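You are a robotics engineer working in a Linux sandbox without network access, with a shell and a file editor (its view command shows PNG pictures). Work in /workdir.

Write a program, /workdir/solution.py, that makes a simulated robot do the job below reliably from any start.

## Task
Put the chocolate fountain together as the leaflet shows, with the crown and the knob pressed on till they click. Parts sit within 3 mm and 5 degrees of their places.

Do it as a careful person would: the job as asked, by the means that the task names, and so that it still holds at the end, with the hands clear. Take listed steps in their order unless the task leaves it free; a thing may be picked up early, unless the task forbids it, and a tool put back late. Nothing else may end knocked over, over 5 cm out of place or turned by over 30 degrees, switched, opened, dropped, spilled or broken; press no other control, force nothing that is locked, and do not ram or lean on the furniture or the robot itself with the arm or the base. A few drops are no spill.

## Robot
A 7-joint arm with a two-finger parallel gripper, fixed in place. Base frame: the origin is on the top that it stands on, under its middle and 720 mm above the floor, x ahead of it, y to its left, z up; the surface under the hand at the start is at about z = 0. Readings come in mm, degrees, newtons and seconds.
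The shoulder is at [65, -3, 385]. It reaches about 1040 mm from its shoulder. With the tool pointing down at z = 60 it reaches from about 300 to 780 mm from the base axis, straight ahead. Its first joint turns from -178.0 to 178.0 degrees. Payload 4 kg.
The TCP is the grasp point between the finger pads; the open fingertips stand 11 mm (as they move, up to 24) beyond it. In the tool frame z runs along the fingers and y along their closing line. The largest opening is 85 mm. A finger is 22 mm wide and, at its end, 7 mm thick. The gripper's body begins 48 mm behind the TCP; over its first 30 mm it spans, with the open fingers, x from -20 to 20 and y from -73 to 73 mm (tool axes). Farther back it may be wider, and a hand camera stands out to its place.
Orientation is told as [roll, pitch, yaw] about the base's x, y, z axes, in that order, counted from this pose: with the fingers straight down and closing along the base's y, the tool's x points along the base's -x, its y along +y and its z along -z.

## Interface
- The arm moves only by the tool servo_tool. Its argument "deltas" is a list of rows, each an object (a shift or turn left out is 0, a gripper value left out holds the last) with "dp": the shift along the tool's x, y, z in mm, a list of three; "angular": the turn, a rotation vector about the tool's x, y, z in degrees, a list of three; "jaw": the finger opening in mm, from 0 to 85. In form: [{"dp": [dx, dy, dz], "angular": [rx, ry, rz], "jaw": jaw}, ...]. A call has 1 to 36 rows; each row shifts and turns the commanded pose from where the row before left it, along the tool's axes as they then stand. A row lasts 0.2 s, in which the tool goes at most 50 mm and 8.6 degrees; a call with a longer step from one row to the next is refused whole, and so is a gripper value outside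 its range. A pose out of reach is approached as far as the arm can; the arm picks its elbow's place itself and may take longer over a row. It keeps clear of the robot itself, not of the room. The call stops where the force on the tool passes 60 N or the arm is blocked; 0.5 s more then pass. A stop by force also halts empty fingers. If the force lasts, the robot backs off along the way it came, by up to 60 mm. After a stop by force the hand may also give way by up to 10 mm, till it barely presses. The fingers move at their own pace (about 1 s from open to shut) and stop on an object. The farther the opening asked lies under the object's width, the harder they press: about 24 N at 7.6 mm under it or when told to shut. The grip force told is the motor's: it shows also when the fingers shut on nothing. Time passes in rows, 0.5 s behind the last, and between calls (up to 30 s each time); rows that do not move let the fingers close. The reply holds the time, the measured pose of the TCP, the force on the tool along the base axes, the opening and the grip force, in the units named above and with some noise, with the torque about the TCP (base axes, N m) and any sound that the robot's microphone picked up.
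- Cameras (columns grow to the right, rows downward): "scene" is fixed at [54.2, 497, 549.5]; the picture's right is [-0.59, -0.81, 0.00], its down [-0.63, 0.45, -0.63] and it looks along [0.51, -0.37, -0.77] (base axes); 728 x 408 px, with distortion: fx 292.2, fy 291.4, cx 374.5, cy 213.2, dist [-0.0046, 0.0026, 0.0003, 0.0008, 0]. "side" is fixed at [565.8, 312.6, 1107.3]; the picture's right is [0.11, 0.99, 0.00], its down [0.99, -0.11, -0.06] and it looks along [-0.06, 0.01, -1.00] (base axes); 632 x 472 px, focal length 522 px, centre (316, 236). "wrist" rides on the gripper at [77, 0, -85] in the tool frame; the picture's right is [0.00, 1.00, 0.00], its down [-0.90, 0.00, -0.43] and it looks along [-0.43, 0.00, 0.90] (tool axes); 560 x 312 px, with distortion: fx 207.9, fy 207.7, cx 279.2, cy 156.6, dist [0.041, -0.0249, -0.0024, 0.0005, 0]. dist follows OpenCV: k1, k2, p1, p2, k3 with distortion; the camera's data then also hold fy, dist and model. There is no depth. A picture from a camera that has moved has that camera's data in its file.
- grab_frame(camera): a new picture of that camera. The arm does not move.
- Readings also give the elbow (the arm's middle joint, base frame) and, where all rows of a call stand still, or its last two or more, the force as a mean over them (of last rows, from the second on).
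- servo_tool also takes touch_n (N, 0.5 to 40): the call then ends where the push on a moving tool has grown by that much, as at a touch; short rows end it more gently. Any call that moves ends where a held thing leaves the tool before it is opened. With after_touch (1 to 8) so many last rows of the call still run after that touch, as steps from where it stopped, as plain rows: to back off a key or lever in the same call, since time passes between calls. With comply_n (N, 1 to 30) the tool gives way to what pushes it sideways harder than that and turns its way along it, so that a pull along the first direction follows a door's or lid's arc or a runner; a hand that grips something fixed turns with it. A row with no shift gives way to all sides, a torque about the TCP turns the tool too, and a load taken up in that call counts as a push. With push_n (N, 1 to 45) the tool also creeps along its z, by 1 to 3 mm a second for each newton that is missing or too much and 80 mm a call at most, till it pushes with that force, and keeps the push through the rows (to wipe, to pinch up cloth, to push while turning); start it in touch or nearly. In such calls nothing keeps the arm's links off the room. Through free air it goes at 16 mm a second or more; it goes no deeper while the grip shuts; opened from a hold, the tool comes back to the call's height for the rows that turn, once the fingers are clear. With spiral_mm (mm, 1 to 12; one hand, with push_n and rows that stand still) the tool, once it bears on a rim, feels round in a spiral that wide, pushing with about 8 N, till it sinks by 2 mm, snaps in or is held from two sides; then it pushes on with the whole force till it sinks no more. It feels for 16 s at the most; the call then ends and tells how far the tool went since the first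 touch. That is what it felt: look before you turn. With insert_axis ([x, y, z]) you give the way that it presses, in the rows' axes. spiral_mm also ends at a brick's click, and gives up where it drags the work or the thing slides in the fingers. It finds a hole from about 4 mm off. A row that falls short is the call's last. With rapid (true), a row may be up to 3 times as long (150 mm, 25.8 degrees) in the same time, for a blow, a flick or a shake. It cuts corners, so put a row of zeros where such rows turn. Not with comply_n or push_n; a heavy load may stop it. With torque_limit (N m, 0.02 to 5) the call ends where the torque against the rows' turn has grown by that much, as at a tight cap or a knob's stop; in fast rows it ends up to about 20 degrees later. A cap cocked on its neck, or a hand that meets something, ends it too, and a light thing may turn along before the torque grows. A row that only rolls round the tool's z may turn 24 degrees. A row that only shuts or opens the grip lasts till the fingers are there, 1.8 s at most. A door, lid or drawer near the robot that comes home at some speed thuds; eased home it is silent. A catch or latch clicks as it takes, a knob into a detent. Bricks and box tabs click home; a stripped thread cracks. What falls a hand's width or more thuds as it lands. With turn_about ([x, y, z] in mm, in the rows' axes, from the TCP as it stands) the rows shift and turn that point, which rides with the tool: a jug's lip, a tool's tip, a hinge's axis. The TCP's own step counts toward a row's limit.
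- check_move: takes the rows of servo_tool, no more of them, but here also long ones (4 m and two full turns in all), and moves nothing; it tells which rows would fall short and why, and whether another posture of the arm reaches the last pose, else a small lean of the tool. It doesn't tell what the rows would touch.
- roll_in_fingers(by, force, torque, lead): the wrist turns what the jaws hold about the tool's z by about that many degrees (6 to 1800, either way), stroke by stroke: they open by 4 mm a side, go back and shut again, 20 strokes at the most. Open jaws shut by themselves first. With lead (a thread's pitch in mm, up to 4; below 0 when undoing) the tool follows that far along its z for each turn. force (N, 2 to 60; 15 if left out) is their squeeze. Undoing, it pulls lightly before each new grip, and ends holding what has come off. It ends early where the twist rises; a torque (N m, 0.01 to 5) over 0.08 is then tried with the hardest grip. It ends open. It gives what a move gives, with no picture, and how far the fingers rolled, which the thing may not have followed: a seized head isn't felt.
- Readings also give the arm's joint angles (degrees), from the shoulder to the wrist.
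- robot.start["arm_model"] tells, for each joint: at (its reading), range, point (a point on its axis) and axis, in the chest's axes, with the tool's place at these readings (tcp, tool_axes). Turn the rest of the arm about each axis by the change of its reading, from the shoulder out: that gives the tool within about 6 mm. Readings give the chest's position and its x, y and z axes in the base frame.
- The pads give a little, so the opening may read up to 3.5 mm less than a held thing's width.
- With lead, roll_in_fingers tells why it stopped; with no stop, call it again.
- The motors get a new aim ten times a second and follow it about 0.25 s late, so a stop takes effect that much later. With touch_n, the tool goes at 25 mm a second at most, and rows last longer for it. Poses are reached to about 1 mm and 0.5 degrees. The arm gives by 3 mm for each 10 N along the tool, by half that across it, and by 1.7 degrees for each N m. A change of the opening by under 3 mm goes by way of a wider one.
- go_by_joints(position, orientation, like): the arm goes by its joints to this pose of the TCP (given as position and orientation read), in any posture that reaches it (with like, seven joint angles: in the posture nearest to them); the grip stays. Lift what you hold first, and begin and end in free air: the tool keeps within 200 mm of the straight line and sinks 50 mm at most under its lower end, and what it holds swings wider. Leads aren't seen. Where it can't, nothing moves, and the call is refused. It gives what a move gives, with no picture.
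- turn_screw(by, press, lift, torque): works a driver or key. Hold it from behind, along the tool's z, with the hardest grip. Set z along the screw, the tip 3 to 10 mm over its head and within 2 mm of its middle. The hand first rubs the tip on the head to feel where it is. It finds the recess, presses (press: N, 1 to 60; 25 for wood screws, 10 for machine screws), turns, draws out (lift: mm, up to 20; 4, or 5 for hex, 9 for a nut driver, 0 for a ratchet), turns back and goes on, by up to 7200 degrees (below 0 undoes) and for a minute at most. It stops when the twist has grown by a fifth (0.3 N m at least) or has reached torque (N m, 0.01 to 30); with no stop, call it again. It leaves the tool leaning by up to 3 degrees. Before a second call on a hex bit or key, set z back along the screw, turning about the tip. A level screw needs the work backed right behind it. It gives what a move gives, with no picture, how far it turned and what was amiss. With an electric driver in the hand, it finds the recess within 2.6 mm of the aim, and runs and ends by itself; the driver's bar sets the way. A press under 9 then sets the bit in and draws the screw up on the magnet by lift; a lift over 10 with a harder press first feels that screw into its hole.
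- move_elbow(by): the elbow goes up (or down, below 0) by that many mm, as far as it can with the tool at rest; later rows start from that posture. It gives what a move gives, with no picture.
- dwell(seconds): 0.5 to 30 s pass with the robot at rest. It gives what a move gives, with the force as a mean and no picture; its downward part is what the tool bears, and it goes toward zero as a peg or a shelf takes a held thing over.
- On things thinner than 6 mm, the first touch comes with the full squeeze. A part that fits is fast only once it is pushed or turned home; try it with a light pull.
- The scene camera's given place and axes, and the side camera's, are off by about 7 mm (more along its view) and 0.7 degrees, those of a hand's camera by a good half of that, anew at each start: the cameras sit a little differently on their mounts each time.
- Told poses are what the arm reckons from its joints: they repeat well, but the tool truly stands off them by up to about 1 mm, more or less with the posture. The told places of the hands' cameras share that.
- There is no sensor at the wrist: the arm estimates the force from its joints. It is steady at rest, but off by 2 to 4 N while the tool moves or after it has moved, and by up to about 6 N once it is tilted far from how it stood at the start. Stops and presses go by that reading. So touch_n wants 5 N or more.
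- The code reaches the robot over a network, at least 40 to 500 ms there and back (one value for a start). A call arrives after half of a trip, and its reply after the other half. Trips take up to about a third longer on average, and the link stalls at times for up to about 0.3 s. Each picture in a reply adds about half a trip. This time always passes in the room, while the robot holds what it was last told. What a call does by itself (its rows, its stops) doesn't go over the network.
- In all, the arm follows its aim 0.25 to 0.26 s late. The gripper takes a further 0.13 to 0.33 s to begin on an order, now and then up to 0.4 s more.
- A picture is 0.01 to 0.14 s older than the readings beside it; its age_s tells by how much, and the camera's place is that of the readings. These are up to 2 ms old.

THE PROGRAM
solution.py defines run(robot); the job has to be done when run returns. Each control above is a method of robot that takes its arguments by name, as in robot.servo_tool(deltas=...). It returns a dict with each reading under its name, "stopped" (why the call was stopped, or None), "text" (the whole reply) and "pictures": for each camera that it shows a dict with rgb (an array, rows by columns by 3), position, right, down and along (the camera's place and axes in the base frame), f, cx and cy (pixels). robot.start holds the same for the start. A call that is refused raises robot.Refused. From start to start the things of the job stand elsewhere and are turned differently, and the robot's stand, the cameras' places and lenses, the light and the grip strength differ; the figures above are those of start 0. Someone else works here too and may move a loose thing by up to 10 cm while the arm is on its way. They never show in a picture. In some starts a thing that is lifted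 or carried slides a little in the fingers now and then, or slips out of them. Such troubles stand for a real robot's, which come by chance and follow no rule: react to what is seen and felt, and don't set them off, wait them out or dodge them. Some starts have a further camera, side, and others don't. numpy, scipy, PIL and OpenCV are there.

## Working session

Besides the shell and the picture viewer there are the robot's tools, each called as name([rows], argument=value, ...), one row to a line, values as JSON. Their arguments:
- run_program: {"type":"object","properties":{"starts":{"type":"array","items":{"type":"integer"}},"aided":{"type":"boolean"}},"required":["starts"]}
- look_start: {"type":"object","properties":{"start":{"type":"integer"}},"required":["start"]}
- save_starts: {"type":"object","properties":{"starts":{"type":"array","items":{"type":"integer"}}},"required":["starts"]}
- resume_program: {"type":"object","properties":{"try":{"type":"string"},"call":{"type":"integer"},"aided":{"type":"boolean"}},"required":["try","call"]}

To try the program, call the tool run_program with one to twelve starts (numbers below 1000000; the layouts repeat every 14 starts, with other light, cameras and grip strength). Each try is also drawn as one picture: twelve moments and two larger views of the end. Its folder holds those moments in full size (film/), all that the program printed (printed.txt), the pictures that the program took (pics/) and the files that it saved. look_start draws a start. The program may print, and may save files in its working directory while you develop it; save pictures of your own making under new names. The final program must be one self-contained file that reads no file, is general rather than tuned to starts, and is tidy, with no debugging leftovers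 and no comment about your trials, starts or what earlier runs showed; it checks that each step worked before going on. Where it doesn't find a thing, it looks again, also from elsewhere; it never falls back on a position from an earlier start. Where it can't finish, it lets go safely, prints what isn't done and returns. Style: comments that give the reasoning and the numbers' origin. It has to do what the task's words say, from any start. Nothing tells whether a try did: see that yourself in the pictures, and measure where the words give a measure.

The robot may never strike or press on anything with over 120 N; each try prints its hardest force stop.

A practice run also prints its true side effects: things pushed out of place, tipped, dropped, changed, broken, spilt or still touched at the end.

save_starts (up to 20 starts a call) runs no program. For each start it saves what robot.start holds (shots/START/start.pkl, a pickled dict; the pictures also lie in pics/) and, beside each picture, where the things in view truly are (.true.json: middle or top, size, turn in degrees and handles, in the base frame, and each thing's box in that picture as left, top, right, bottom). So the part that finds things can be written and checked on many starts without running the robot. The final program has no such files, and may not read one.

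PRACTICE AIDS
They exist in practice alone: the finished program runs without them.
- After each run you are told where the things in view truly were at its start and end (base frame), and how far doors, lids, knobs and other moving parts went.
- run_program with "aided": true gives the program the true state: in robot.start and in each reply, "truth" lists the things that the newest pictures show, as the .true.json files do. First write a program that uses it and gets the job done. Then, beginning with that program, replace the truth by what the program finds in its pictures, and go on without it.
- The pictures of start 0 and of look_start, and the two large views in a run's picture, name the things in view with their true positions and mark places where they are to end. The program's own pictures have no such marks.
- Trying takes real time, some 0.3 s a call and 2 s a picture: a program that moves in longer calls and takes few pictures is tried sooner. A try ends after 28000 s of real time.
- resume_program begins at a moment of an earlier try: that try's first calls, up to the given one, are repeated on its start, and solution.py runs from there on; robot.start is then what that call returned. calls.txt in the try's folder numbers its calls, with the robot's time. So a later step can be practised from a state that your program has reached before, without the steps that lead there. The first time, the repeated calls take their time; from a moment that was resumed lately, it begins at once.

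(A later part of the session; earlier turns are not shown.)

run_program(starts=[110,111,112,113,114,115,116,117], aided=true)

```text
start 110: the program ran to its end; ended at 2830 s after 1005 calls; force stops 0; side effects: none; picture: runs/030_start110/film.png
truly, at the start (base frame, mm): chocolate fountain base middle [438.0, 380.0, 43.0], turned 59.0 degrees; fountain basin middle [359.0, 48.0, 27.0], turned 92.0 degrees; fountain auger middle [505.0, 31.0, 92.0], turned 92.0 degrees; fountain tower middle [507.0, -40.0, 92.0], turned 92.0 degrees; largest fountain tier middle [344.0, 597.0, 22.0], turned 87.0 degrees; large fountain tier middle [494.0, 718.0, 22.0], turned 87.0 degrees; small fountain tier middle [488.0, 580.0, 22.0], turned 87.0 degrees; smallest fountain tier middle [345.0, 737.0, 22.0], turned 87.0 degrees; fountain crown middle [502.0, 96.0, 21.0], turned 92.0 degrees; control knob middle [500.0, 163.0, 19.0], turned 92.0 degrees; blue drying board middle [404.0, 49.0, 12.0], turned 92.0 degrees; leaflet middle [126.0, 382.0, 133.0], turned 91.0 degrees
truly, at the end (base frame, mm): chocolate fountain base middle [438.0, 380.0, 43.0], turned 59.0 degrees; fountain basin middle [411.0, 397.0, 78.0], turned 102.0 degrees; fountain auger middle [360.0, 54.0, 92.0], turned -93.0 degrees; fountain tower middle [507.0, -42.0, 92.0], turned 94.0 degrees; largest fountain tier middle [344.0, 597.0, 22.0], turned 87.0 degrees; large fountain tier middle [494.0, 718.0, 22.0], turned 87.0 degrees; small fountain tier middle [488.0, 580.0, 22.0], turned 87.0 degrees; smallest fountain tier middle [345.0, 737.0, 22.0], turned 87.0 degrees; fountain crown middle [500.0, 96.0, 21.0], turned 91.0 degrees; control knob middle [499.0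, 163.0, 19.0], turned 91.0 degrees; blue drying board middle [401.0, 51.0, 12.0], turned 91.0 degrees
{'large tier': 'open', 'crown': 'basin', 'tower': 'knock'}
Fitting the tower: knocked.
look_for tower 112
Fitting the tower: the auger has been knocked over.
look_for auger 130
Fitting the auger: the auger is nowhere to be seen.
look_for auger 217
Fitting the auger: the auger is nowhere to be seen.
look_for auger 314
Fitting the auger: the auger is nowhere to be seen.
look_for auger 401
Fitting the auger: the auger is nowhere to be seen.
look_for auger 488
Fitting the auger: the auger had to be picked up first.
look_for auger 601
look_for auger 677
look_for auger 726
Fitting the auger: the auger is nowhere to be seen.
look_for auger 809
Fitting the auger: the auger is nowhere to be seen.
look_for auger 865
Fitting the auger: the auger is nowhere to be seen.
look_for auger 934
Fitting the auger: the auger is nowhere to be seen.
Giving up: the auger could not be fitted. Not fitted: auger, tower, large tier, crown
b-2 a-0 <1.4> | calls 1005 sim 2830

start 111: the program ran to its end; ended at 861 s after 437 calls; force stops 0; side effects: none; picture: runs/030_start111/film.png
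truly, at the start (base frame, mm): chocolate fountain base middle [384.0, 335.0, 43.0], turned 87.0 degrees; fountain basin middle [361.0, 36.0, 27.0], turned 97.0 degrees; fountain auger middle [507.0, 32.0, 92.0], turned 97.0 degrees; fountain tower middle [516.0, -38.0, 92.0], turned 97.0 degrees; largest fountain tier middle [330.0, 600.0, 22.0], turned 94.0 degrees; large fountain tier middle [467.0, 736.0, 22.0], turned 94.0 degrees; small fountain tier middle [476.0, 599.0, 22.0], turned 94.0 degrees; smallest fountain tier middle [316.0, 739.0, 22.0], turned 94.0 degrees; fountain crown middle [499.0, 97.0, 21.0], turned 97.0 degrees; control knob middle [490.0, 163.0, 19.0], turned 97.0 degrees; leaflet middle [128.0, 437.0, 133.0], turned 92.0 degrees; blue drying board middle [405.0, 42.0, 12.0], turned 97.0 degrees; teal drying board middle [396.0, 664.0, 5.0], turned 94.0 degrees
truly, at the end (base frame, mm): chocolate fountain base middle [342.0, 396.0, 43.0], turned 89.0 degrees; fountain basin middle [310.0, 397.0, 78.0], turned 133.0 degrees; fountain auger middle [310.0, 397.0, 155.0], turned 89.0 degrees; fountain tower middle [310.0, 396.0, 147.0], turned 161.0 degrees; largest fountain tier middle [330.0, 600.0, 22.0], turned 94.0 degrees; large fountain tier middle [467.0, 736.0, 22.0], turned 94.0 degrees; small fountain tier middle [476.0, 599.0, 22.0], turned 94.0 degrees; smallest fountain tier middle [535.0, 100.0, 43.0], turned 27.0 degrees; fountain crown middle [534.0, 108.0, 21.0], turned 30.0 degrees; control knob middle [491.0, 163.0, 19.0], turned 97.0 degrees; blue drying board middle [405.0, 42.0, 12.0], turned 97.0 degrees
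{'smallest tier': 'open', 'crown': 'basin'}
look_for base 27
Fitting the smallest tier: dropped open.
look_for smallest tier 155
Fitting the smallest tier: the smallest tier could not be gripped.
look_for smallest tier 185
Fitting the smallest tier: the smallest tier could not be gripped.
look_for smallest tier 214
Fitting the smallest tier: the smallest tier slipped out of the fingers.
look_for smallest tier 245
Fitting the smallest tier: the smallest tier could not be gripped.
look_for smallest tier 275
Fitting the smallest tier: the smallest tier could not be gripped.
look_for smallest tier 305
Fitting the smallest tier: the smallest tier could not be gripped.
look_for smallest tier 352
Fitting the smallest tier: the smallest tier could not be gripped.
look_for smallest tier 382
Fitting the smallest tier: the smallest tier could not be gripped.
look_for smallest tier 411
Fitting the smallest tier: the smallest tier could not be gripped.
Giving up: the smallest tier could not be fitted. Not fitted: smallest tier, crown
b3 a9 (slid 6) a3 <2.0> t1 | calls 437 sim 861

start 112: the program ran to its end; ended at 3204 s after 1172 calls; force stops 0; side effects: none; picture: runs/030_start112/film.png
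truly, at the start (base frame, mm): chocolate fountain base middle [380.0, 332.0, 43.0], turned 81.0 degrees; fountain basin middle [370.0, 55.0, 27.0], turned 90.0 degrees; fountain auger middle [515.0, 33.0, 92.0], turned 90.0 degrees; fountain tower middle [515.0, -38.0, 92.0], turned 90.0 degrees; largest fountain tier middle [345.0, 573.0, 22.0], turned 97.0 degrees; large fountain tier middle [474.0, 718.0, 22.0], turned 97.0 degrees; small fountain tier middle [491.0, 581.0, 22.0], turned 97.0 degrees; smallest fountain tier middle [324.0, 712.0, 22.0], turned 97.0 degrees; fountain crown middle [515.0, 98.0, 21.0], turned 90.0 degrees; control knob middle [515.0, 165.0, 19.0], turned 90.0 degrees; leaflet middle [106.0, 423.0, 133.0], turned 88.0 degrees; teal drying board middle [408.0, 641.0, 5.0], turned 97.0 degrees
truly, at the end (base frame, mm): chocolate fountain base middle [380.0, 332.0, 43.0], turned 81.0 degrees; fountain basin middle [349.0, 337.0, 78.0], turned 115.0 degrees; fountain auger middle [348.0, 337.0, 155.0], turned 81.0 degrees; fountain tower middle [349.0, 336.0, 147.0], turned 140.0 degrees; largest fountain tier middle [346.0, 573.0, 22.0], turned 97.0 degrees; large fountain tier middle [474.0, 718.0, 22.0], turned 97.0 degrees; small fountain tier middle [349.0, 336.0, 169.0], turned 65.0 degrees; smallest fountain tier middle [324.0, 712.0, 22.0], turned 97.0 degrees; fountain crown middle [357.0, 298.0, 90.0], turned -175.0 degrees; control knob middle [515.0, 165.0, 19.0], turned 90.0 degrees; teal drying board middle [408.0, 641.0, 5.0], turned 97.0 degrees
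{'small tier': 'open', 'crown': 'basin'}
Fitting the small tier: the small tier slipped out of the fingers.
look_for small tier 134
Fitting the crown: dropped basin.
look_for crown 203
Fitting the crown: the crown is nowhere to be seen.
look_for crown 308
Fitting the crown: the crown is nowhere to be seen.
look_for crown 404
Fitting the crown: the crown is nowhere to be seen.
look_for crown 518
Fitting the crown: the crown is nowhere to be seen.
look_for crown 632
Fitting the crown: the crown is nowhere to be seen.
look_for crown 737
Fitting the crown: the crown is nowhere to be seen.
look_for crown 851
Fitting the crown: the crown is nowhere to be seen.
look_for crown 956
Fitting the crown: the crown is nowhere to be seen.
look_for crown 1061
Fitting the crown: the crown is nowhere to be seen.
Giving up: the crown could not be fitted. Not fitted: crown
b0 a1 <1.4> t0 s28 s1 | calls 1172 sim 3204

start 113: the program ran to its end; ended at 2505 s after 869 calls; force stops 0; side effects: none; picture: runs/030_start113/film.png
truly, at the start (base frame, mm): chocolate fountain base middle [410.0, 362.0, 43.0], turned 60.0 degrees; fountain basin middle [369.0, 46.0, 27.0], turned 93.0 degrees; fountain auger middle [515.0, 31.0, 92.0], turned 93.0 degrees; fountain tower middle [519.0, -40.0, 92.0], turned 93.0 degrees; largest fountain tier middle [345.0, 601.0, 22.0], turned 87.0 degrees; large fountain tier middle [496.0, 722.0, 22.0], turned 87.0 degrees; small fountain tier middle [489.0, 584.0, 22.0], turned 87.0 degrees; smallest fountain tier middle [347.0, 741.0, 22.0], turned 87.0 degrees; fountain crown middle [512.0, 96.0, 21.0], turned 93.0 degrees; control knob middle [509.0, 163.0, 19.0], turned 93.0 degrees; leaflet middle [137.0, 477.0,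 133.0], turned 94.0 degrees; teal drying board middle [418.0, 658.0, 5.0], turned 87.0 degrees
truly, at the end (base frame, mm): chocolate fountain base middle [407.0, 358.0, 43.0], turned 57.0 degrees; fountain basin middle [381.0, 376.0, 78.0], turned 95.0 degrees; fountain auger middle [397.0, 227.0, 12.0], turned 112.0 degrees; fountain tower middle [381.0, 376.0, 147.0], turned 137.0 degrees; largest fountain tier middle [345.0, 601.0, 22.0], turned 87.0 degrees; large fountain tier middle [496.0, 722.0, 22.0], turned 87.0 degrees; small fountain tier middle [489.0, 584.0, 22.0], turned 87.0 degrees; smallest fountain tier middle [381.0, 375.0, 197.0], turned -153.0 degrees; fountain crown middle [371.0, 321.0, 83.0], turned 132.0 degrees; control knob middle [509.0, 163.0, 19.0], turned 93.0 degrees; teal drying board middle [418.0, 658.0, 5.0], turned 87.0 degrees; leaflet middle [137.0, 477.0, 133.0], turned 94.0 degrees
{'smallest tier': 'open', 'crown': 'basin', 'tower': 'knock'}
Fitting the tower: knocked.
look_for tower 107
Fitting the smallest tier: dropped open.
look_for smallest tier 142
Fitting the crown: dropped basin.
look_for crown 205
Fitting the crown: the crown is nowhere to be seen.
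look_for crown 311
Fitting the crown: the crown is out of reach.
look_for crown 346
Fitting the crown: the crown is out of reach.
look_for crown 384
Fitting the crown: the crown is out of reach.
look_for crown 422
Fitting the crown: the crown slipped out of the fingers.
look_for crown 471
Fitting the crown: the crown is nowhere to be seen.
look_for crown 578
Fitting the crown: the crown is nowhere to be seen.
look_for crown 679
Fitting the crown: the crown could not be gripped.
look_for crown 727
look_for crown 765
Fitting the crown: the crown is nowhere to be seen.
Giving up: the crown could not be fitted. Not fitted: crown
b-0 a-0 <0.7> s1 | calls 869 sim 2505

start 114: the program ran to its end; ended at 2085 s after 790 calls; force stops 0; side effects: none; picture: runs/030_start114/film.png
truly, at the start (base frame, mm): chocolate fountain base middle [420.0, 346.0, 43.0], turned 71.0 degrees; fountain basin middle [369.0, 53.0, 27.0], turned 93.0 degrees; fountain auger middle [514.0, 38.0, 92.0], turned 93.0 degrees; fountain tower middle [518.0, -32.0, 92.0], turned 93.0 degrees; largest fountain tier middle [327.0, 602.0, 22.0], turned 84.0 degrees; large fountain tier middle [484.0, 714.0, 22.0], turned 84.0 degrees; small fountain tier middle [470.0, 577.0, 22.0], turned 84.0 degrees; smallest fountain tier middle [336.0, 741.0, 22.0], turned 84.0 degrees; fountain crown middle [511.0, 103.0, 21.0], turned 93.0 degrees; control knob middle [508.0, 170.0, 19.0], turned 93.0 degrees; blue drying board middle [413.0, 56.0, 12.0], turned 93.0 degrees; leaflet middle [108.0, 450.0, 133.0], turned 88.0 degrees
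truly, at the end (base frame, mm): chocolate fountain base middle [420.0, 346.0, 43.0], turned 71.0 degrees; fountain basin middle [389.0, 356.0, 78.0], turned 108.0 degrees; fountain auger middle [390.0, 357.0, 155.0], turned 160.0 degrees; fountain tower middle [354.0, 254.0, 24.0], turned 88.0 degrees; largest fountain tier middle [327.0, 602.0, 22.0], turned 84.0 degrees; large fountain tier middle [484.0, 714.0, 22.0], turned 84.0 degrees; small fountain tier middle [470.0, 577.0, 22.0], turned 84.0 degrees; smallest fountain tier middle [336.0, 741.0, 22.0], turned 84.0 degrees; fountain crown middle [511.0, 103.0, 21.0], turned 93.0 degrees; control knob middle [508.0, 170.0, 19.0], turned 93.0 degrees
{'smallest tier': 'open', 'crown': 'base', 'tower': 'knock'}
Fitting the basin: the basin slipped out of the fingers.
look_for basin 46
Fitting the basin: the basin slipped out of the fingers.
look_for basin 79
Fitting the tower: knocked.
look_for tower 181
Fitting the tower: the auger has been knocked over.
look_for auger 199
Fitting the auger: the auger had to be picked up first.
look_for auger 240
look_for tower 298
Fitting the tower: the tower slipped out of the fingers.
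look_for tower 332
Fitting the tower: the tower is nowhere to be seen.
look_for tower 381
Fitting the tower: the tower is out of reach.
look_for tower 452
Fitting the tower: the tower is out of reach.
look_for tower 502
Fitting the tower: the tower is nowhere to be seen.
look_for tower 571
Fitting the tower: the tower is out of reach.
look_for tower 647
Fitting the tower: the tower is nowhere to be seen.
look_for tower 722
Fitting the tower: the tower is out of reach.
Giving up: the tower could not be fitted. Not fitted: tower, smallest tier, crown
b1 a1 <1.6> a9 a0 <1.5> | calls 790 sim 2085

start 115: the program ran to its end; ended at 1056 s after 444 calls; force stops 0; side effects: none; picture: runs/030_start115/film.png
truly, at the start (base frame, mm): chocolate fountain base middle [421.0, 366.0, 43.0], turned 86.0 degrees; fountain basin middle [366.0, 46.0, 27.0], turned 99.0 degrees; fountain auger middle [513.0, 46.0, 92.0], turned 99.0 degrees; fountain tower middle [523.0, -25.0, 92.0], turned 99.0 degrees; largest fountain tier middle [339.0, 602.0, 22.0], turned 90.0 degrees; large fountain tier middle [484.0, 730.0, 22.0], turned 90.0 degrees; small fountain tier middle [484.0, 592.0, 22.0], turned 90.0 degrees; smallest fountain tier middle [334.0, 742.0, 22.0], turned 90.0 degrees; fountain crown middle [503.0, 110.0, 21.0], turned 99.0 degrees; control knob middle [493.0, 176.0, 19.0], turned 99.0 degrees; blue drying board middle [410.0, 53.0, 12.0], turned 99.0 degrees
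truly, at the end (base frame, mm): chocolate fountain base middle [421.0, 366.0, 43.0], turned 86.0 degrees; fountain basin middle [389.0, 369.0, 78.0], turned 130.0 degrees; fountain auger middle [389.0, 369.0, 155.0], turned 84.0 degrees; fountain tower middle [389.0, 369.0, 147.0], turned 155.0 degrees; largest fountain tier middle [339.0, 602.0, 22.0], turned 90.0 degrees; large fountain tier middle [484.0, 730.0, 22.0], turned 90.0 degrees; small fountain tier middle [484.0, 592.0, 22.0], turned 90.0 degrees; smallest fountain tier middle [470.0, -5.0, 22.0], turned 165.0 degrees; fountain crown middle [503.0, 110.0, 21.0], turned 99.0 degrees; control knob middle [493.0, 176.0, 19.0], turned 99.0 degrees; blue drying board middle [411.0, 53.0, 12.0], turned 99.0 degrees
{'smallest tier': 'open', 'crown': 'basin'}
Fitting the smallest tier: dropped open.
look_for smallest tier 139
Fitting the smallest tier: the smallest tier slipped out of the fingers.
look_for smallest tier 169
Fitting the smallest tier: the smallest tier slipped out of the fingers.
look_for smallest tier 199
Fitting the smallest tier: the smallest tier slipped out of the fingers.
look_for smallest tier 230
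Fitting the smallest tier: the smallest tier slipped out of the fingers.
look_for smallest tier 260
Fitting the smallest tier: the smallest tier slipped out of the fingers.
look_for smallest tier 290
Fitting the smallest tier: the smallest tier slipped out of the fingers.
look_for smallest tier 320
Fitting the smallest tier: the smallest tier slipped out of the fingers.
look_for smallest tier 386
Fitting the smallest tier: the smallest tier slipped out of the fingers.
look_for smallest tier 416
Fitting the smallest tier: the smallest tier slipped out of the fingers.
Giving up: the smallest tier could not be fitted. Not fitted: smallest tier, crown
b-1 a0 <1.7> (slid 24) t-0 | calls 444 sim 1055

start 116: the program ran to its end; ended at 2468 s after 928 calls; force stops 0; side effects: cf auger on the floor; picture: runs/030_start116/film.png
truly, at the start (base frame, mm): chocolate fountain base middle [412.0, 363.0, 43.0], turned 61.0 degrees; fountain basin middle [361.0, 41.0, 27.0], turned 96.0 degrees; fountain auger middle [507.0, 34.0, 92.0], turned 96.0 degrees; fountain tower middle [515.0, -36.0, 92.0], turned 96.0 degrees; largest fountain tier middle [336.0, 582.0, 22.0], turned 88.0 degrees; large fountain tier middle [485.0, 705.0, 22.0], turned 88.0 degrees; small fountain tier middle [481.0, 567.0, 22.0], turned 88.0 degrees; smallest fountain tier middle [336.0, 722.0, 22.0], turned 88.0 degrees; fountain crown middle [501.0, 99.0, 21.0], turned 96.0 degrees; control knob middle [494.0, 166.0, 19.0], turned 96.0 degrees; leaflet middle [107.0, 408.0, 133.0], turned 88.0 degrees; teal drying board middle [408.0, 640.0, 5.0], turned 88.0 degrees
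truly, at the end (base frame, mm): chocolate fountain base middle [412.0, 363.0, 43.0], turned 61.0 degrees; fountain basin middle [385.0, 379.0, 106.0], turned 103.0 degrees; fountain auger middle [1181.0, 23.0, -708.0], turned -95.0 degrees; fountain tower middle [460.0, 330.0, 101.0], turned 11.0 degrees; largest fountain tier middle [336.0, 582.0, 22.0], turned 88.0 degrees; large fountain tier middle [485.0, 705.0, 22.0], turned 88.0 degrees; small fountain tier middle [374.0, 413.0, 141.0], turned -53.0 degrees; smallest fountain tier middle [336.0, 722.0, 22.0], turned 88.0 degrees; fountain crown middle [389.0, 334.0, 97.0], turned -154.0 degrees; control knob middle [494.0, 166.0, 19.0], turned 96.0 degrees; teal drying board middle [408.0, 640.0, 5.0], turned 88.0 degrees; leaflet middle [107.0, 408.0, 133.0], turned 88.0 degrees
{'small tier': 'open', 'crown': 'basin'}
Fitting the small tier: dropped open.
look_for small tier 138
Fitting the crown: dropped basin.
look_for crown 202
Fitting the crown: the crown is nowhere to be seen.
look_for crown 307
Fitting the crown: the crown is nowhere to be seen.
look_for crown 403
look_for crown 501
Fitting the crown: the hand met something on its way to the crown.
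look_for crown 546
Fitting the crown: the crown is out of reach.
look_for crown 585
Fitting the crown: the crown is nowhere to be seen.
look_for crown 663
Fitting the crown: the crown is nowhere to be seen.
look_for crown 741
Fitting the crown: the crown is nowhere to be seen.
look_for crown 819
Fitting the crown: the crown is nowhere to be seen.
look_for base 897
Fitting the crown: the base is nowhere to be seen.
Giving up: the crown could not be fitted. Not fitted: crown
b-0 a0 <1.4> t-0 s-1 | calls 928 sim 2468

start 117: the program ran to its end; ended at 1262 s after 579 calls; force stops 0; side effects: none; picture: runs/030_start117/film.png
truly, at the start (base frame, mm): chocolate fountain base middle [382.0, 399.0, 43.0], turned 70.0 degrees; fountain basin middle [370.0, 55.0, 27.0], turned 90.0 degrees; fountain auger middle [515.0, 33.0, 92.0], turned 90.0 degrees; fountain tower middle [515.0, -38.0, 92.0], turned 90.0 degrees; largest fountain tier middle [320.0, 602.0, 22.0], turned 90.0 degrees; large fountain tier middle [465.0, 730.0, 22.0], turned 90.0 degrees; small fountain tier middle [465.0, 592.0, 22.0], turned 90.0 degrees; smallest fountain tier middle [315.0, 742.0, 22.0], turned 90.0 degrees; fountain crown middle [515.0, 98.0, 21.0], turned 90.0 degrees; control knob middle [515.0, 165.0, 19.0], turned 90.0 degrees; blue drying board middle [415.0, 55.0, 12.0], turned 90.0 degrees; leaflet middle [90.0, 364.0, 133.0], turned 91.0 degrees; teal drying board middle [390.0, 662.0, 5.0], turned 90.0 degrees
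truly, at the end (base frame, mm): chocolate fountain base middle [382.0, 399.0, 43.0], turned 70.0 degrees; fountain basin middle [351.0, 410.0, 78.0], turned 109.0 degrees; fountain auger middle [352.0, 410.0, 155.0], turned 65.0 degrees; fountain tower middle [351.0, 409.0, 147.0], turned 151.0 degrees; largest fountain tier middle [320.0, 602.0, 22.0], turned 90.0 degrees; large fountain tier middle [378.0, 16.0, 22.0], turned 15.0 degrees; small fountain tier middle [465.0, 592.0, 22.0], turned 90.0 degrees; smallest fountain tier middle [315.0, 742.0, 22.0], turned 90.0 degrees; fountain crown middle [515.0, 98.0, 21.0], turned 90.0 degrees; control knob middle [515.0, 164.0, 19.0], turned 90.0 degrees; blue drying board middle [415.0, 55.0, 12.0], turned 90.0 degrees
{'large tier': 'open', 'crown': 'basin', 'tower': 'knock'}
Fitting the tower: knocked.
look_for tower 115
Fitting the tower: the auger has been knocked over.
look_for auger 133
Fitting the auger: the auger had to be picked up first.
look_for auger 176
look_for tower 242
Fitting the large tier: dropped open.
look_for large tier 310
Fitting the large tier: the large tier slipped out of the fingers.
look_for large tier 340
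Fitting the large tier: the large tier slipped out of the fingers.
look_for large tier 370
Fitting the large tier: the large tier slipped out of the fingers.
look_for large tier 400
Fitting the large tier: the large tier slipped out of the fingers.
look_for large tier 431
Fitting the large tier: the large tier slipped out of the fingers.
look_for large tier 461
Fitting the large tier: the large tier slipped out of the fingers.
look_for large tier 491
Fitting the large tier: the large tier slipped out of the fingers.
look_for large tier 521
Fitting the large tier: the large tier slipped out of the fingers.
look_for large tier 552
Fitting the large tier: the large tier slipped out of the fingers.
Giving up: the large tier could not be fitted. Not fitted: large tier, crown
b-0 a1 <1.4> a10 a10 a10 a0 <1.4> t-0 | calls 579 sim 1262
```

```bash
cd /workdir; grep -n -A45 "FETCH large tier" runs/030_start117/log.txt | sed -n 47,100p | cut -c1-220; echo; grep -n -A40 "FETCH smallest tier" runs/030_start115/log.txt | sed -n 42,85p | cut -c1-220
```

```text
--
565:FETCH large tier
566-  #325 t735 step[0.0 0.0 290.2] {} p[340.2 -10.8 399.9] err[-0.4 -0.4 -0.1] [-0.3 0.0 0.1] F[-3 -1 -1] w85.2  [4 -3 6 110 0 72 12]
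567-  #328 t740 step[-63.4 -304.2 -141.5] {'pace': 48, 'jaw': 85} p[336.7 -4.8 278.2] err[0.5 -0.7 0.2] [0.2 -0.1 -0.1] F[-3 0 -1] w85.2  [11 32 18 101 -6 83 10]
568-  #329 t742 step[-0.5 0.7 -193.1] {'jaw': np.float64(52.00519807947448)} p[336.1 -3.5 84.9] err[-0.1 0.6 -0.2] [-0.2 0.1 -0.0] F[-4 -1 4] w52.4  [8 55 14 105 -11 57 12]
569-  #330 LOOK
570-      fit large tier [330] q0.56 n327 sh1.00 [327.4 31.9 32.8] tilt[0.3 -0.1] d[0.2 -0.1 -0.2] TRUE[327.0 32.0] z[9.0, 34.0] yaw-62.0 tilt180
571-  #331 t745 step[0.4 -0.6 -38.0] {'pace': 10, 'touch': 10} p[335.9 -3.7 47.4] err[-0.6 0.4 0.5] [0.1 0.1 -0.1] F[-4 -1 3] w52.4  
572-  #332 t746 step[0.6 -0.4 -12.5] {'pace': 5, 'touch': 10} p[336.7 -4.8 34.8] err[0.2 -0.7 -0.1] [0.1 0.1 -0.1] F[-4 -0 3] w52.4  
573-  #333 LOOK
574-      fit large tier [333] q0.45 n192 sh0.75 [327.6 31.8 33.2] tilt[-0.2 0.1] d[0.2 -0.1 0.4] TRUE[327.0 32.0] z[9.0, 34.0] yaw-62.0 tilt180
575-      fit large tier [330, 333] q0.51 n515 sh1.00 [327.5 31.9 33.0] tilt[0.2 0.0] d[-0.1 0.1 -0.2] TRUE[327.0 32.0] z[9.0, 34.0] yaw-62.0 tilt180
576-  #334 grip 0 w30.4 g40.7 moved[-0.5 0.5 3.1] F[-5 -1 8]
577-  #335 t750 step[0.0 0.0 25.0] {'pace': 8} p[337.6 -1.5 65.6] err[1.4 2.8 2.7] [1.0 -0.1 0.0] F[-4 7 16] w17.2  
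578-  #336 grip 48.4 w48.4 g0.2 moved[0.0 -0.1 0.1] F[-4 -1 1]
579-TROUBLE the large tier slipped out of the fingers
580-  #337 t754 step[0.0 0.0 334.3] {} p[337.5 -4.1 394.9] err[-0.1 -2.5 -5.1] [-1.7 -0.2 0.0] F[-6 -1 1] w48.4  [10 23 16 90 -2 102 6]
581-INSPECT
582-  #339 t760 step[-24.4 101.3 -140.3] {'pace': 48, 'jaw': 85} p[375.7 401.5 279.6] err[0.5 0.1 0.3] [0.1 -0.0 -0.1] F[-2 -0 1] w85.2  [58 34 10 84 -6 62 -66]
583-  #340 LOOK
584-      fit basin [340] q0.60 n158 sh0.81 [351.2 409.8 59.4] tilt[0.0 0.0] d[-0.5 -0.1 0.1] TRUE[351.0 410.0] z[60.0, 96.0] yaw19.0 tilt0
585-      fit base [340] q0.91 n60 sh0.31 [351.2 409.8 -0.7] tilt[0.0 0.0] d[-0.0 0.0 -0.0] yaw-19.6 TRUE[351.9 409.9] z[0.0, 85.0] yaw-20.0 tilt0
586-LOOK_FOR large tier
587-  #341 t763 step[7.3 -470.8 -1.6] {'pace': 48, 'jaw': 85} p[383.0 -70.1 277.8] err[0.0 -0.8 -0.2] [0.0 -0.2 0.1] F[-2 2 -0] w85.2  [-13 7 4 127 -8 37 30]
588-  #342 LOOK
589-  #343 t764 step[-14.1 109.9 0.2] {'pace': 48, 'jaw': 85} p[368.4 40.9 278.1] err[-0.5 1.1 0.1] [-0.2 0.1 0.2] F[-1 -2 -1] w85.2  [4 5 -3 130 1 35 -1]
590-  #344 LOOK
591-  #345 t766 step[-13.7 108.0 -0.1] {'pace': 48, 'jaw': 85} p[354.8 148.6 278.2] err[0.1 -0.3 0.2] [0.1 0.0 0.0] F[-2 -2 1] w85.2  [20 8 -10 126 9 37 -30]
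592-  #346 LOOK
593-CANDIDATES large tier ['0.34 [336.8 13.6 32.1] tilt[-0.6 -0.1]', '0.25 [344.3 25.9 38.8] tilt[15.6 30.6]']  TRUE[336.0 13.0] z[9.0, 34.0] yaw-75.0 tilt180
594-  #348 t776 step[-12.4 -90.1 -0.2] {'pace': 48, 'jaw': 85} p[342.6 58.2 278.1] err[0.2 -0.3 0.1] [0.2 0.2 -0.1] F[-2 1 1] w85.2  
595-  #349 t783 step[-0.2 0.3 -169.7] {'touch': 10} p[342.0 58.1 107.5] err[-0.4 -0.4 -0.9] [-0.2 0.0 -0.1] F[-4 -0 0] w85.2  [11 35 -1 136 4 8 -16]
596-  #350 LOOK
597-  #351 t785 step[0.0 0.0 170.5] {'pace': 48} p[342.1 58.8 279.1] err[0.1 0.7 1.1] [-0.0 -0.2 -0.0] F[-2 -2 -0] w85.2  [8 8 -4 125 1 47 -13]
598-  #352 t786 step[0.3 -90.3 -1.1] {'pace': 48, 'jaw': 85} p[342.5 -31.7 277.2] err[0.1 -0.2 -0.8] [-0.1 0.0 -0.2] F[-4 2 -0] w85.2  
599-  #353 t793 step[-0.1 0.2 -168.8] {'touch': 10} p[342.7 -31.5 108.9] err[0.3 -0.0 0.5] [-0.2 0.0 -0.1] F[-4 -0 -1] w85.2  [-6 35 1 137 -2 8 8]
600-  #354 LOOK
601-CANDIDATES large tier ['0.63 [336.1 12.9 32.9] tilt[-0.7 -0.2]', '0.23 [351.6 22.5 31.9] tilt[20.6 8.8]']  TRUE[336.0 13.0] z[9.0, 34.0] yaw-75.0 tilt180
602-PICKED large tier True [336.1 12.9 32.9] tilt[-0.7 -0.2]  TRUE[336.0 13.0] z[9.0, 34.0] yaw-75.0 tilt180
603:FETCH large tier
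604-  #355 t799 step[0.0 0.0 291.1] {} p[342.7 -31.3 399.3] err[0.0 0.2 -0.7] [-0.1 -0.1 -0.0] F[-4 -0 -2] w85.2  [-4 -2 2 110 0 72 6]
605-  #358 t804 step[-60.9 -250.6 -141.8] {'pace': 48, 'jaw': 85} p[338.7 49.4 278.2] err[0.0 -0.5 0.2] [-0.1 0.1 -0.3] F[-4 -0 0] w85.2  [19 33 13 100 -4 84 6]
606-  #359 t806 step[-0.0 0.5 -193.3] {'jaw': np.float64(52.00519807947448)} p[338.9 49.9 84.8] err[0.2 -0.0 -0.1] [0.2 0.0 0.3] F[-3 -1 1] w52.4  [17 55 11 104 -9 58 10]
607-  #360 LOOK
608-      fit large tier [360] q0.56 n327 sh1.00 [336.4 13.2 33.3] tilt[0.2 -0.0] d[0.3 0.2 0.4] TRUE[336.0 13.0] z[9.0, 34.0] yaw-75.0 tilt180
609-  #361 t809 step[0.2 0.3 -37.5] {'pace': 10, 'touch': 10} p[339.5 50.7 47.2] err[0.4 0.5 -0.1] [-0.2 -0.0 -0.1] F[-6 -3 0] w52.4  
610-  #362 t810 step[-0.4 -0.5 -11.9] {'pace': 5, 'touch': 10} p[338.5 50.2 35.3] err[-0.6 0.0 0.0] [0.3 -0.1 -0.2] F[-6 -2 1] w52.4  
611-  #363 LOOK
612-      fit large tier [363] q0.33 n203 sh0.77 [338.1 14.9 32.9] tilt[0.6 -0.2] d[1.7 1.7 -0.3] TRUE[336.0 13.0] z[9.0, 34.0] yaw-75.0 tilt180
613-      fit large tier [360, 363] q0.46 n527 sh1.00 [336.3 13.1 32.7] tilt[0.3 0.1] d[-1.8 -1.8 -0.2] TRUE[336.0 13.0] z[9.0, 34.0] yaw-75.0 tilt180
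614-  #364 grip 0 w30.0 g40.7 moved[-0.2 -0.2 2.6] F[-7 -1 6]
615-  #365 t814 step[0.0 0.0 25.0] {'pace': 8} p[340.8 46.9 66.7] err[2.5 -3.1 3.8] [-1.1 -0.5 0.0] F[-4 -6 14] w16.0  
616-  #366 grip 48.0 w48.0 g0.1 moved[0.2 -0.2 0.1] F[-5 -1 0]
617-TROUBLE the large tier slipped out of the fingers

--
298:FETCH smallest tier
299-  #154 t350 step[0.0 0.0 291.1] {} p[399.1 26.2 400.2] err[-0.4 0.5 0.2] [-0.1 -0.2 -0.0] F[-0 1 1] w84.8  [9 5 5 102 -1 72 7]
300-  #157 t356 step[0.1 -253.6 -142.0] {'pace': 48, 'jaw': 85} p[400.1 45.9 277.7] err[-0.1 -0.6 -0.3] [0.3 -0.2 -0.1] F[1 0 1] w84.8  [16 39 13 87 -4 90 8]
301-  #158 t358 step[0.1 0.6 -192.3] {'jaw': np.float64(40.10416733979539)} p[399.5 46.8 84.8] err[-0.7 0.3 -0.6] [-0.1 0.2 0.1] F[0 -1 3] w40.3  [15 58 11 91 -8 67 9]
302-  #159 LOOK
303-      fit smallest tier [159] q0.78 n285 sh1.00 [387.4 68.1 33.4] tilt[0.2 0.0] d[0.7 -0.4 0.8] TRUE[386.0 68.0] z[9.0, 34.0] yaw77.0 tilt180
304-  #160 t362 step[1.6 -0.7 -36.6] {'pace': 10, 'touch': 10} p[402.0 46.4 48.6] err[0.9 0.3 0.4] [-0.1 -0.0 0.2] F[3 1 3] w40.3  
305-  #161 t363 step[-0.9 -0.3 -12.4] {'pace': 5, 'touch': 10} p[400.8 46.0 36.3] err[-0.3 -0.1 0.1] [-0.1 0.1 0.1] F[2 1 2] w40.3  
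306-  #162 LOOK
307-      fit smallest tier [162] q0.52 n136 sh0.65 [386.9 67.8 33.1] tilt[-0.0 -0.1] d[-0.6 -0.2 -0.4] TRUE[386.0 68.0] z[9.0, 34.0] yaw77.0 tilt180
308-      fit smallest tier [159, 162] q0.69 n418 sh1.00 [387.0 68.0 33.2] tilt[0.0 0.0] d[0.2 0.2 0.1] TRUE[386.0 68.0] z[9.0, 34.0] yaw77.0 tilt180
309-  #163 grip 0 w17.9 g31.4 moved[-0.4 0.8 2.8] F[1 -0 7]
310-  #164 t368 step[0.0 0.0 25.0] {'pace': 8} p[401.3 45.9 61.6] err[0.9 -0.9 -2.5] [-0.6 -0.3 -0.0] F[1 -0 -0] w9.6  
311-  #165 grip 35.9 w36.4 g0.0 moved[0.2 0.1 0.0] F[2 -1 0]
312-TROUBLE the smallest tier slipped out of the fingers
313-  #166 t372 step[0.0 0.0 338.4] {} p[400.5 45.7 400.3] err[-1.0 -0.3 0.3] [-0.0 -0.2 0.1] F[1 -2 1] w36.4  [16 32 13 76 -3 108 7]
314-INSPECT
315-  #168 t378 step[14.1 66.8 -140.9] {'pace': 48, 'jaw': 85} p[413.8 366.8 279.1] err[-0.2 -0.7 -0.2] [0.1 -0.1 -0.1] F[0 -1 3] w85.3  [51 33 8 85 -5 62 -46]
316-  #169 LOOK
317-      fit basin [169] q0.76 n158 sh0.81 [388.9 369.4 59.1] tilt[0.0 0.0] d[-0.2 -0.1 -0.2] TRUE[389.0 369.0] z[60.0, 96.0] yaw40.0 tilt0
318-      fit base [169] q0.88 n60 sh0.32 [388.8 369.4 -0.7] tilt[0.0 0.0] d[-0.1 -0.0 -0.0] yaw-4.6 TRUE[389.1 368.2] z[0.0, 85.0] yaw-4.0 tilt0
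319-LOOK_FOR smallest tier
320-  #170 t381 step[35.9 -398.4 -1.1] {'pace': 48, 'jaw': 85} p[450.8 -31.7 278.2] err[1.1 -0.1 0.2] [-0.1 -0.0 0.1] F[-1 0 2] w85.3  [0 14 9 117 -9 39 27]
321-  #171 LOOK
322-  #172 t384 step[-23.5 107.8 -0.2] {'pace': 48, 'jaw': 85} p[426.7 76.7 277.8] err[-0.6 0.6 -0.2] [-0.2 -0.1 0.1] F[0 -2 -0] w85.3  [18 12 7 121 -2 37 3]
323-  #173 LOOK
324-  #174 t386 step[-21.9 107.1 0.2] {'pace': 48, 'jaw': 85} p[404.5 184.0 277.6] err[-0.3 0.2 -0.4] [-0.2 -0.0 0.1] F[1 -1 -0] w85.3  [36 14 7 118 2 39 -20]
325-  #175 LOOK
326-CANDIDATES smallest tier ['0.63 [392.1 47.7 32.8] tilt[-0.0 0.4]', '0.27 [406.1 52.9 8.0] tilt[0.0 0.0]', '0.27 [377.7 53.7 8.1] tilt[0.0 0.0]']  TRUE[392.0 48.0] z[9.0, 34.0] yaw73.0 tilt180
327-  #177 t396 step[-14.5 -90.9 0.4] {'pace': 48, 'jaw': 85} p[390.2 92.0 278.9] err[0.2 -1.1 0.9] [0.7 0.0 -0.3] F[1 2 2] w85.3  
328-  #178 t404 step[-0.2 1.1 -169.8] {'touch': 10} p[390.2 93.4 108.6] err[0.2 0.3 -0.5] [-0.3 0.1 -0.2] F[0 -1 3] w85.3  [19 37 4 126 -8 17 2]
329-  #179 LOOK
330-  #180 t406 step[0.0 0.0 169.4] {'pace': 48} p[389.6 93.0 278.0] err[-0.6 -0.4 0.0] [0.0 -0.2 0.0] F[-1 -0 -0] w85.3  [23 14 8 117 -2 49 -3]
331-  #181 t408 step[16.0 -88.5 0.0] {'pace': 48, 'jaw': 85} p[405.5 5.2 278.3] err[-0.1 0.7 0.3] [-0.1 0.1 0.3] F[-1 1 2] w85.3  
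332-  #182 t416 step[0.1 -0.7 -169.2] {'touch': 10} p[406.2 4.5 109.5] err[0.6 0.0 0.4] [-0.2 0.2 -0.2] F[0 0 2] w85.3  [5 37 6 126 -12 18 21]
333-  #183 LOOK
334-CANDIDATES smallest tier ['0.75 [392.3 47.8 32.9] tilt[-0.7 -0.2]', '0.26 [379.0 57.9 7.8] tilt[0.0 0.0]', '0.26 [410.4 59.5 18.3] tilt[-12.3 -11.1]']  TRUE[392.0 48.0] z[9.0, 34.0] yaw73.0 tilt180
335-PICKED smallest tier True [392.3 47.8 32.9] tilt[-0.7 -0.2]  TRUE[392.0 48.0] z[9.0, 34.0] yaw73.0 tilt180
336:FETCH smallest tier
337-  #184 t421 step[0.0 0.0 290.5] {} p[405.7 4.7 399.5] err[-0.5 0.2 -0.5] [0.3 -0.1 -0.0] F[-1 -1 0] w85.3  [12 6 13 102 -2 73 11]
338-  #187 t427 step[-2.1 -227.7 -141.5] {'pace': 48, 'jaw': 85} p[397.7 72.2 278.7] err[0.2 -0.8 0.7] [0.0 0.2 0.2] F[0 2 3] w85.3  [18 39 11 86 -5 91 5]
339-  #188 t429 step[-0.2 0.8 -193.1] {'jaw': np.float64(40.10416733979539)} p[397.9 73.4 85.3] err[0.4 0.4 -0.3] [-0.2 -0.0 -0.3] F[0 -0 3] w40.0  [17 58 10 90 -9 67 6]
340-  #189 LOOK
```

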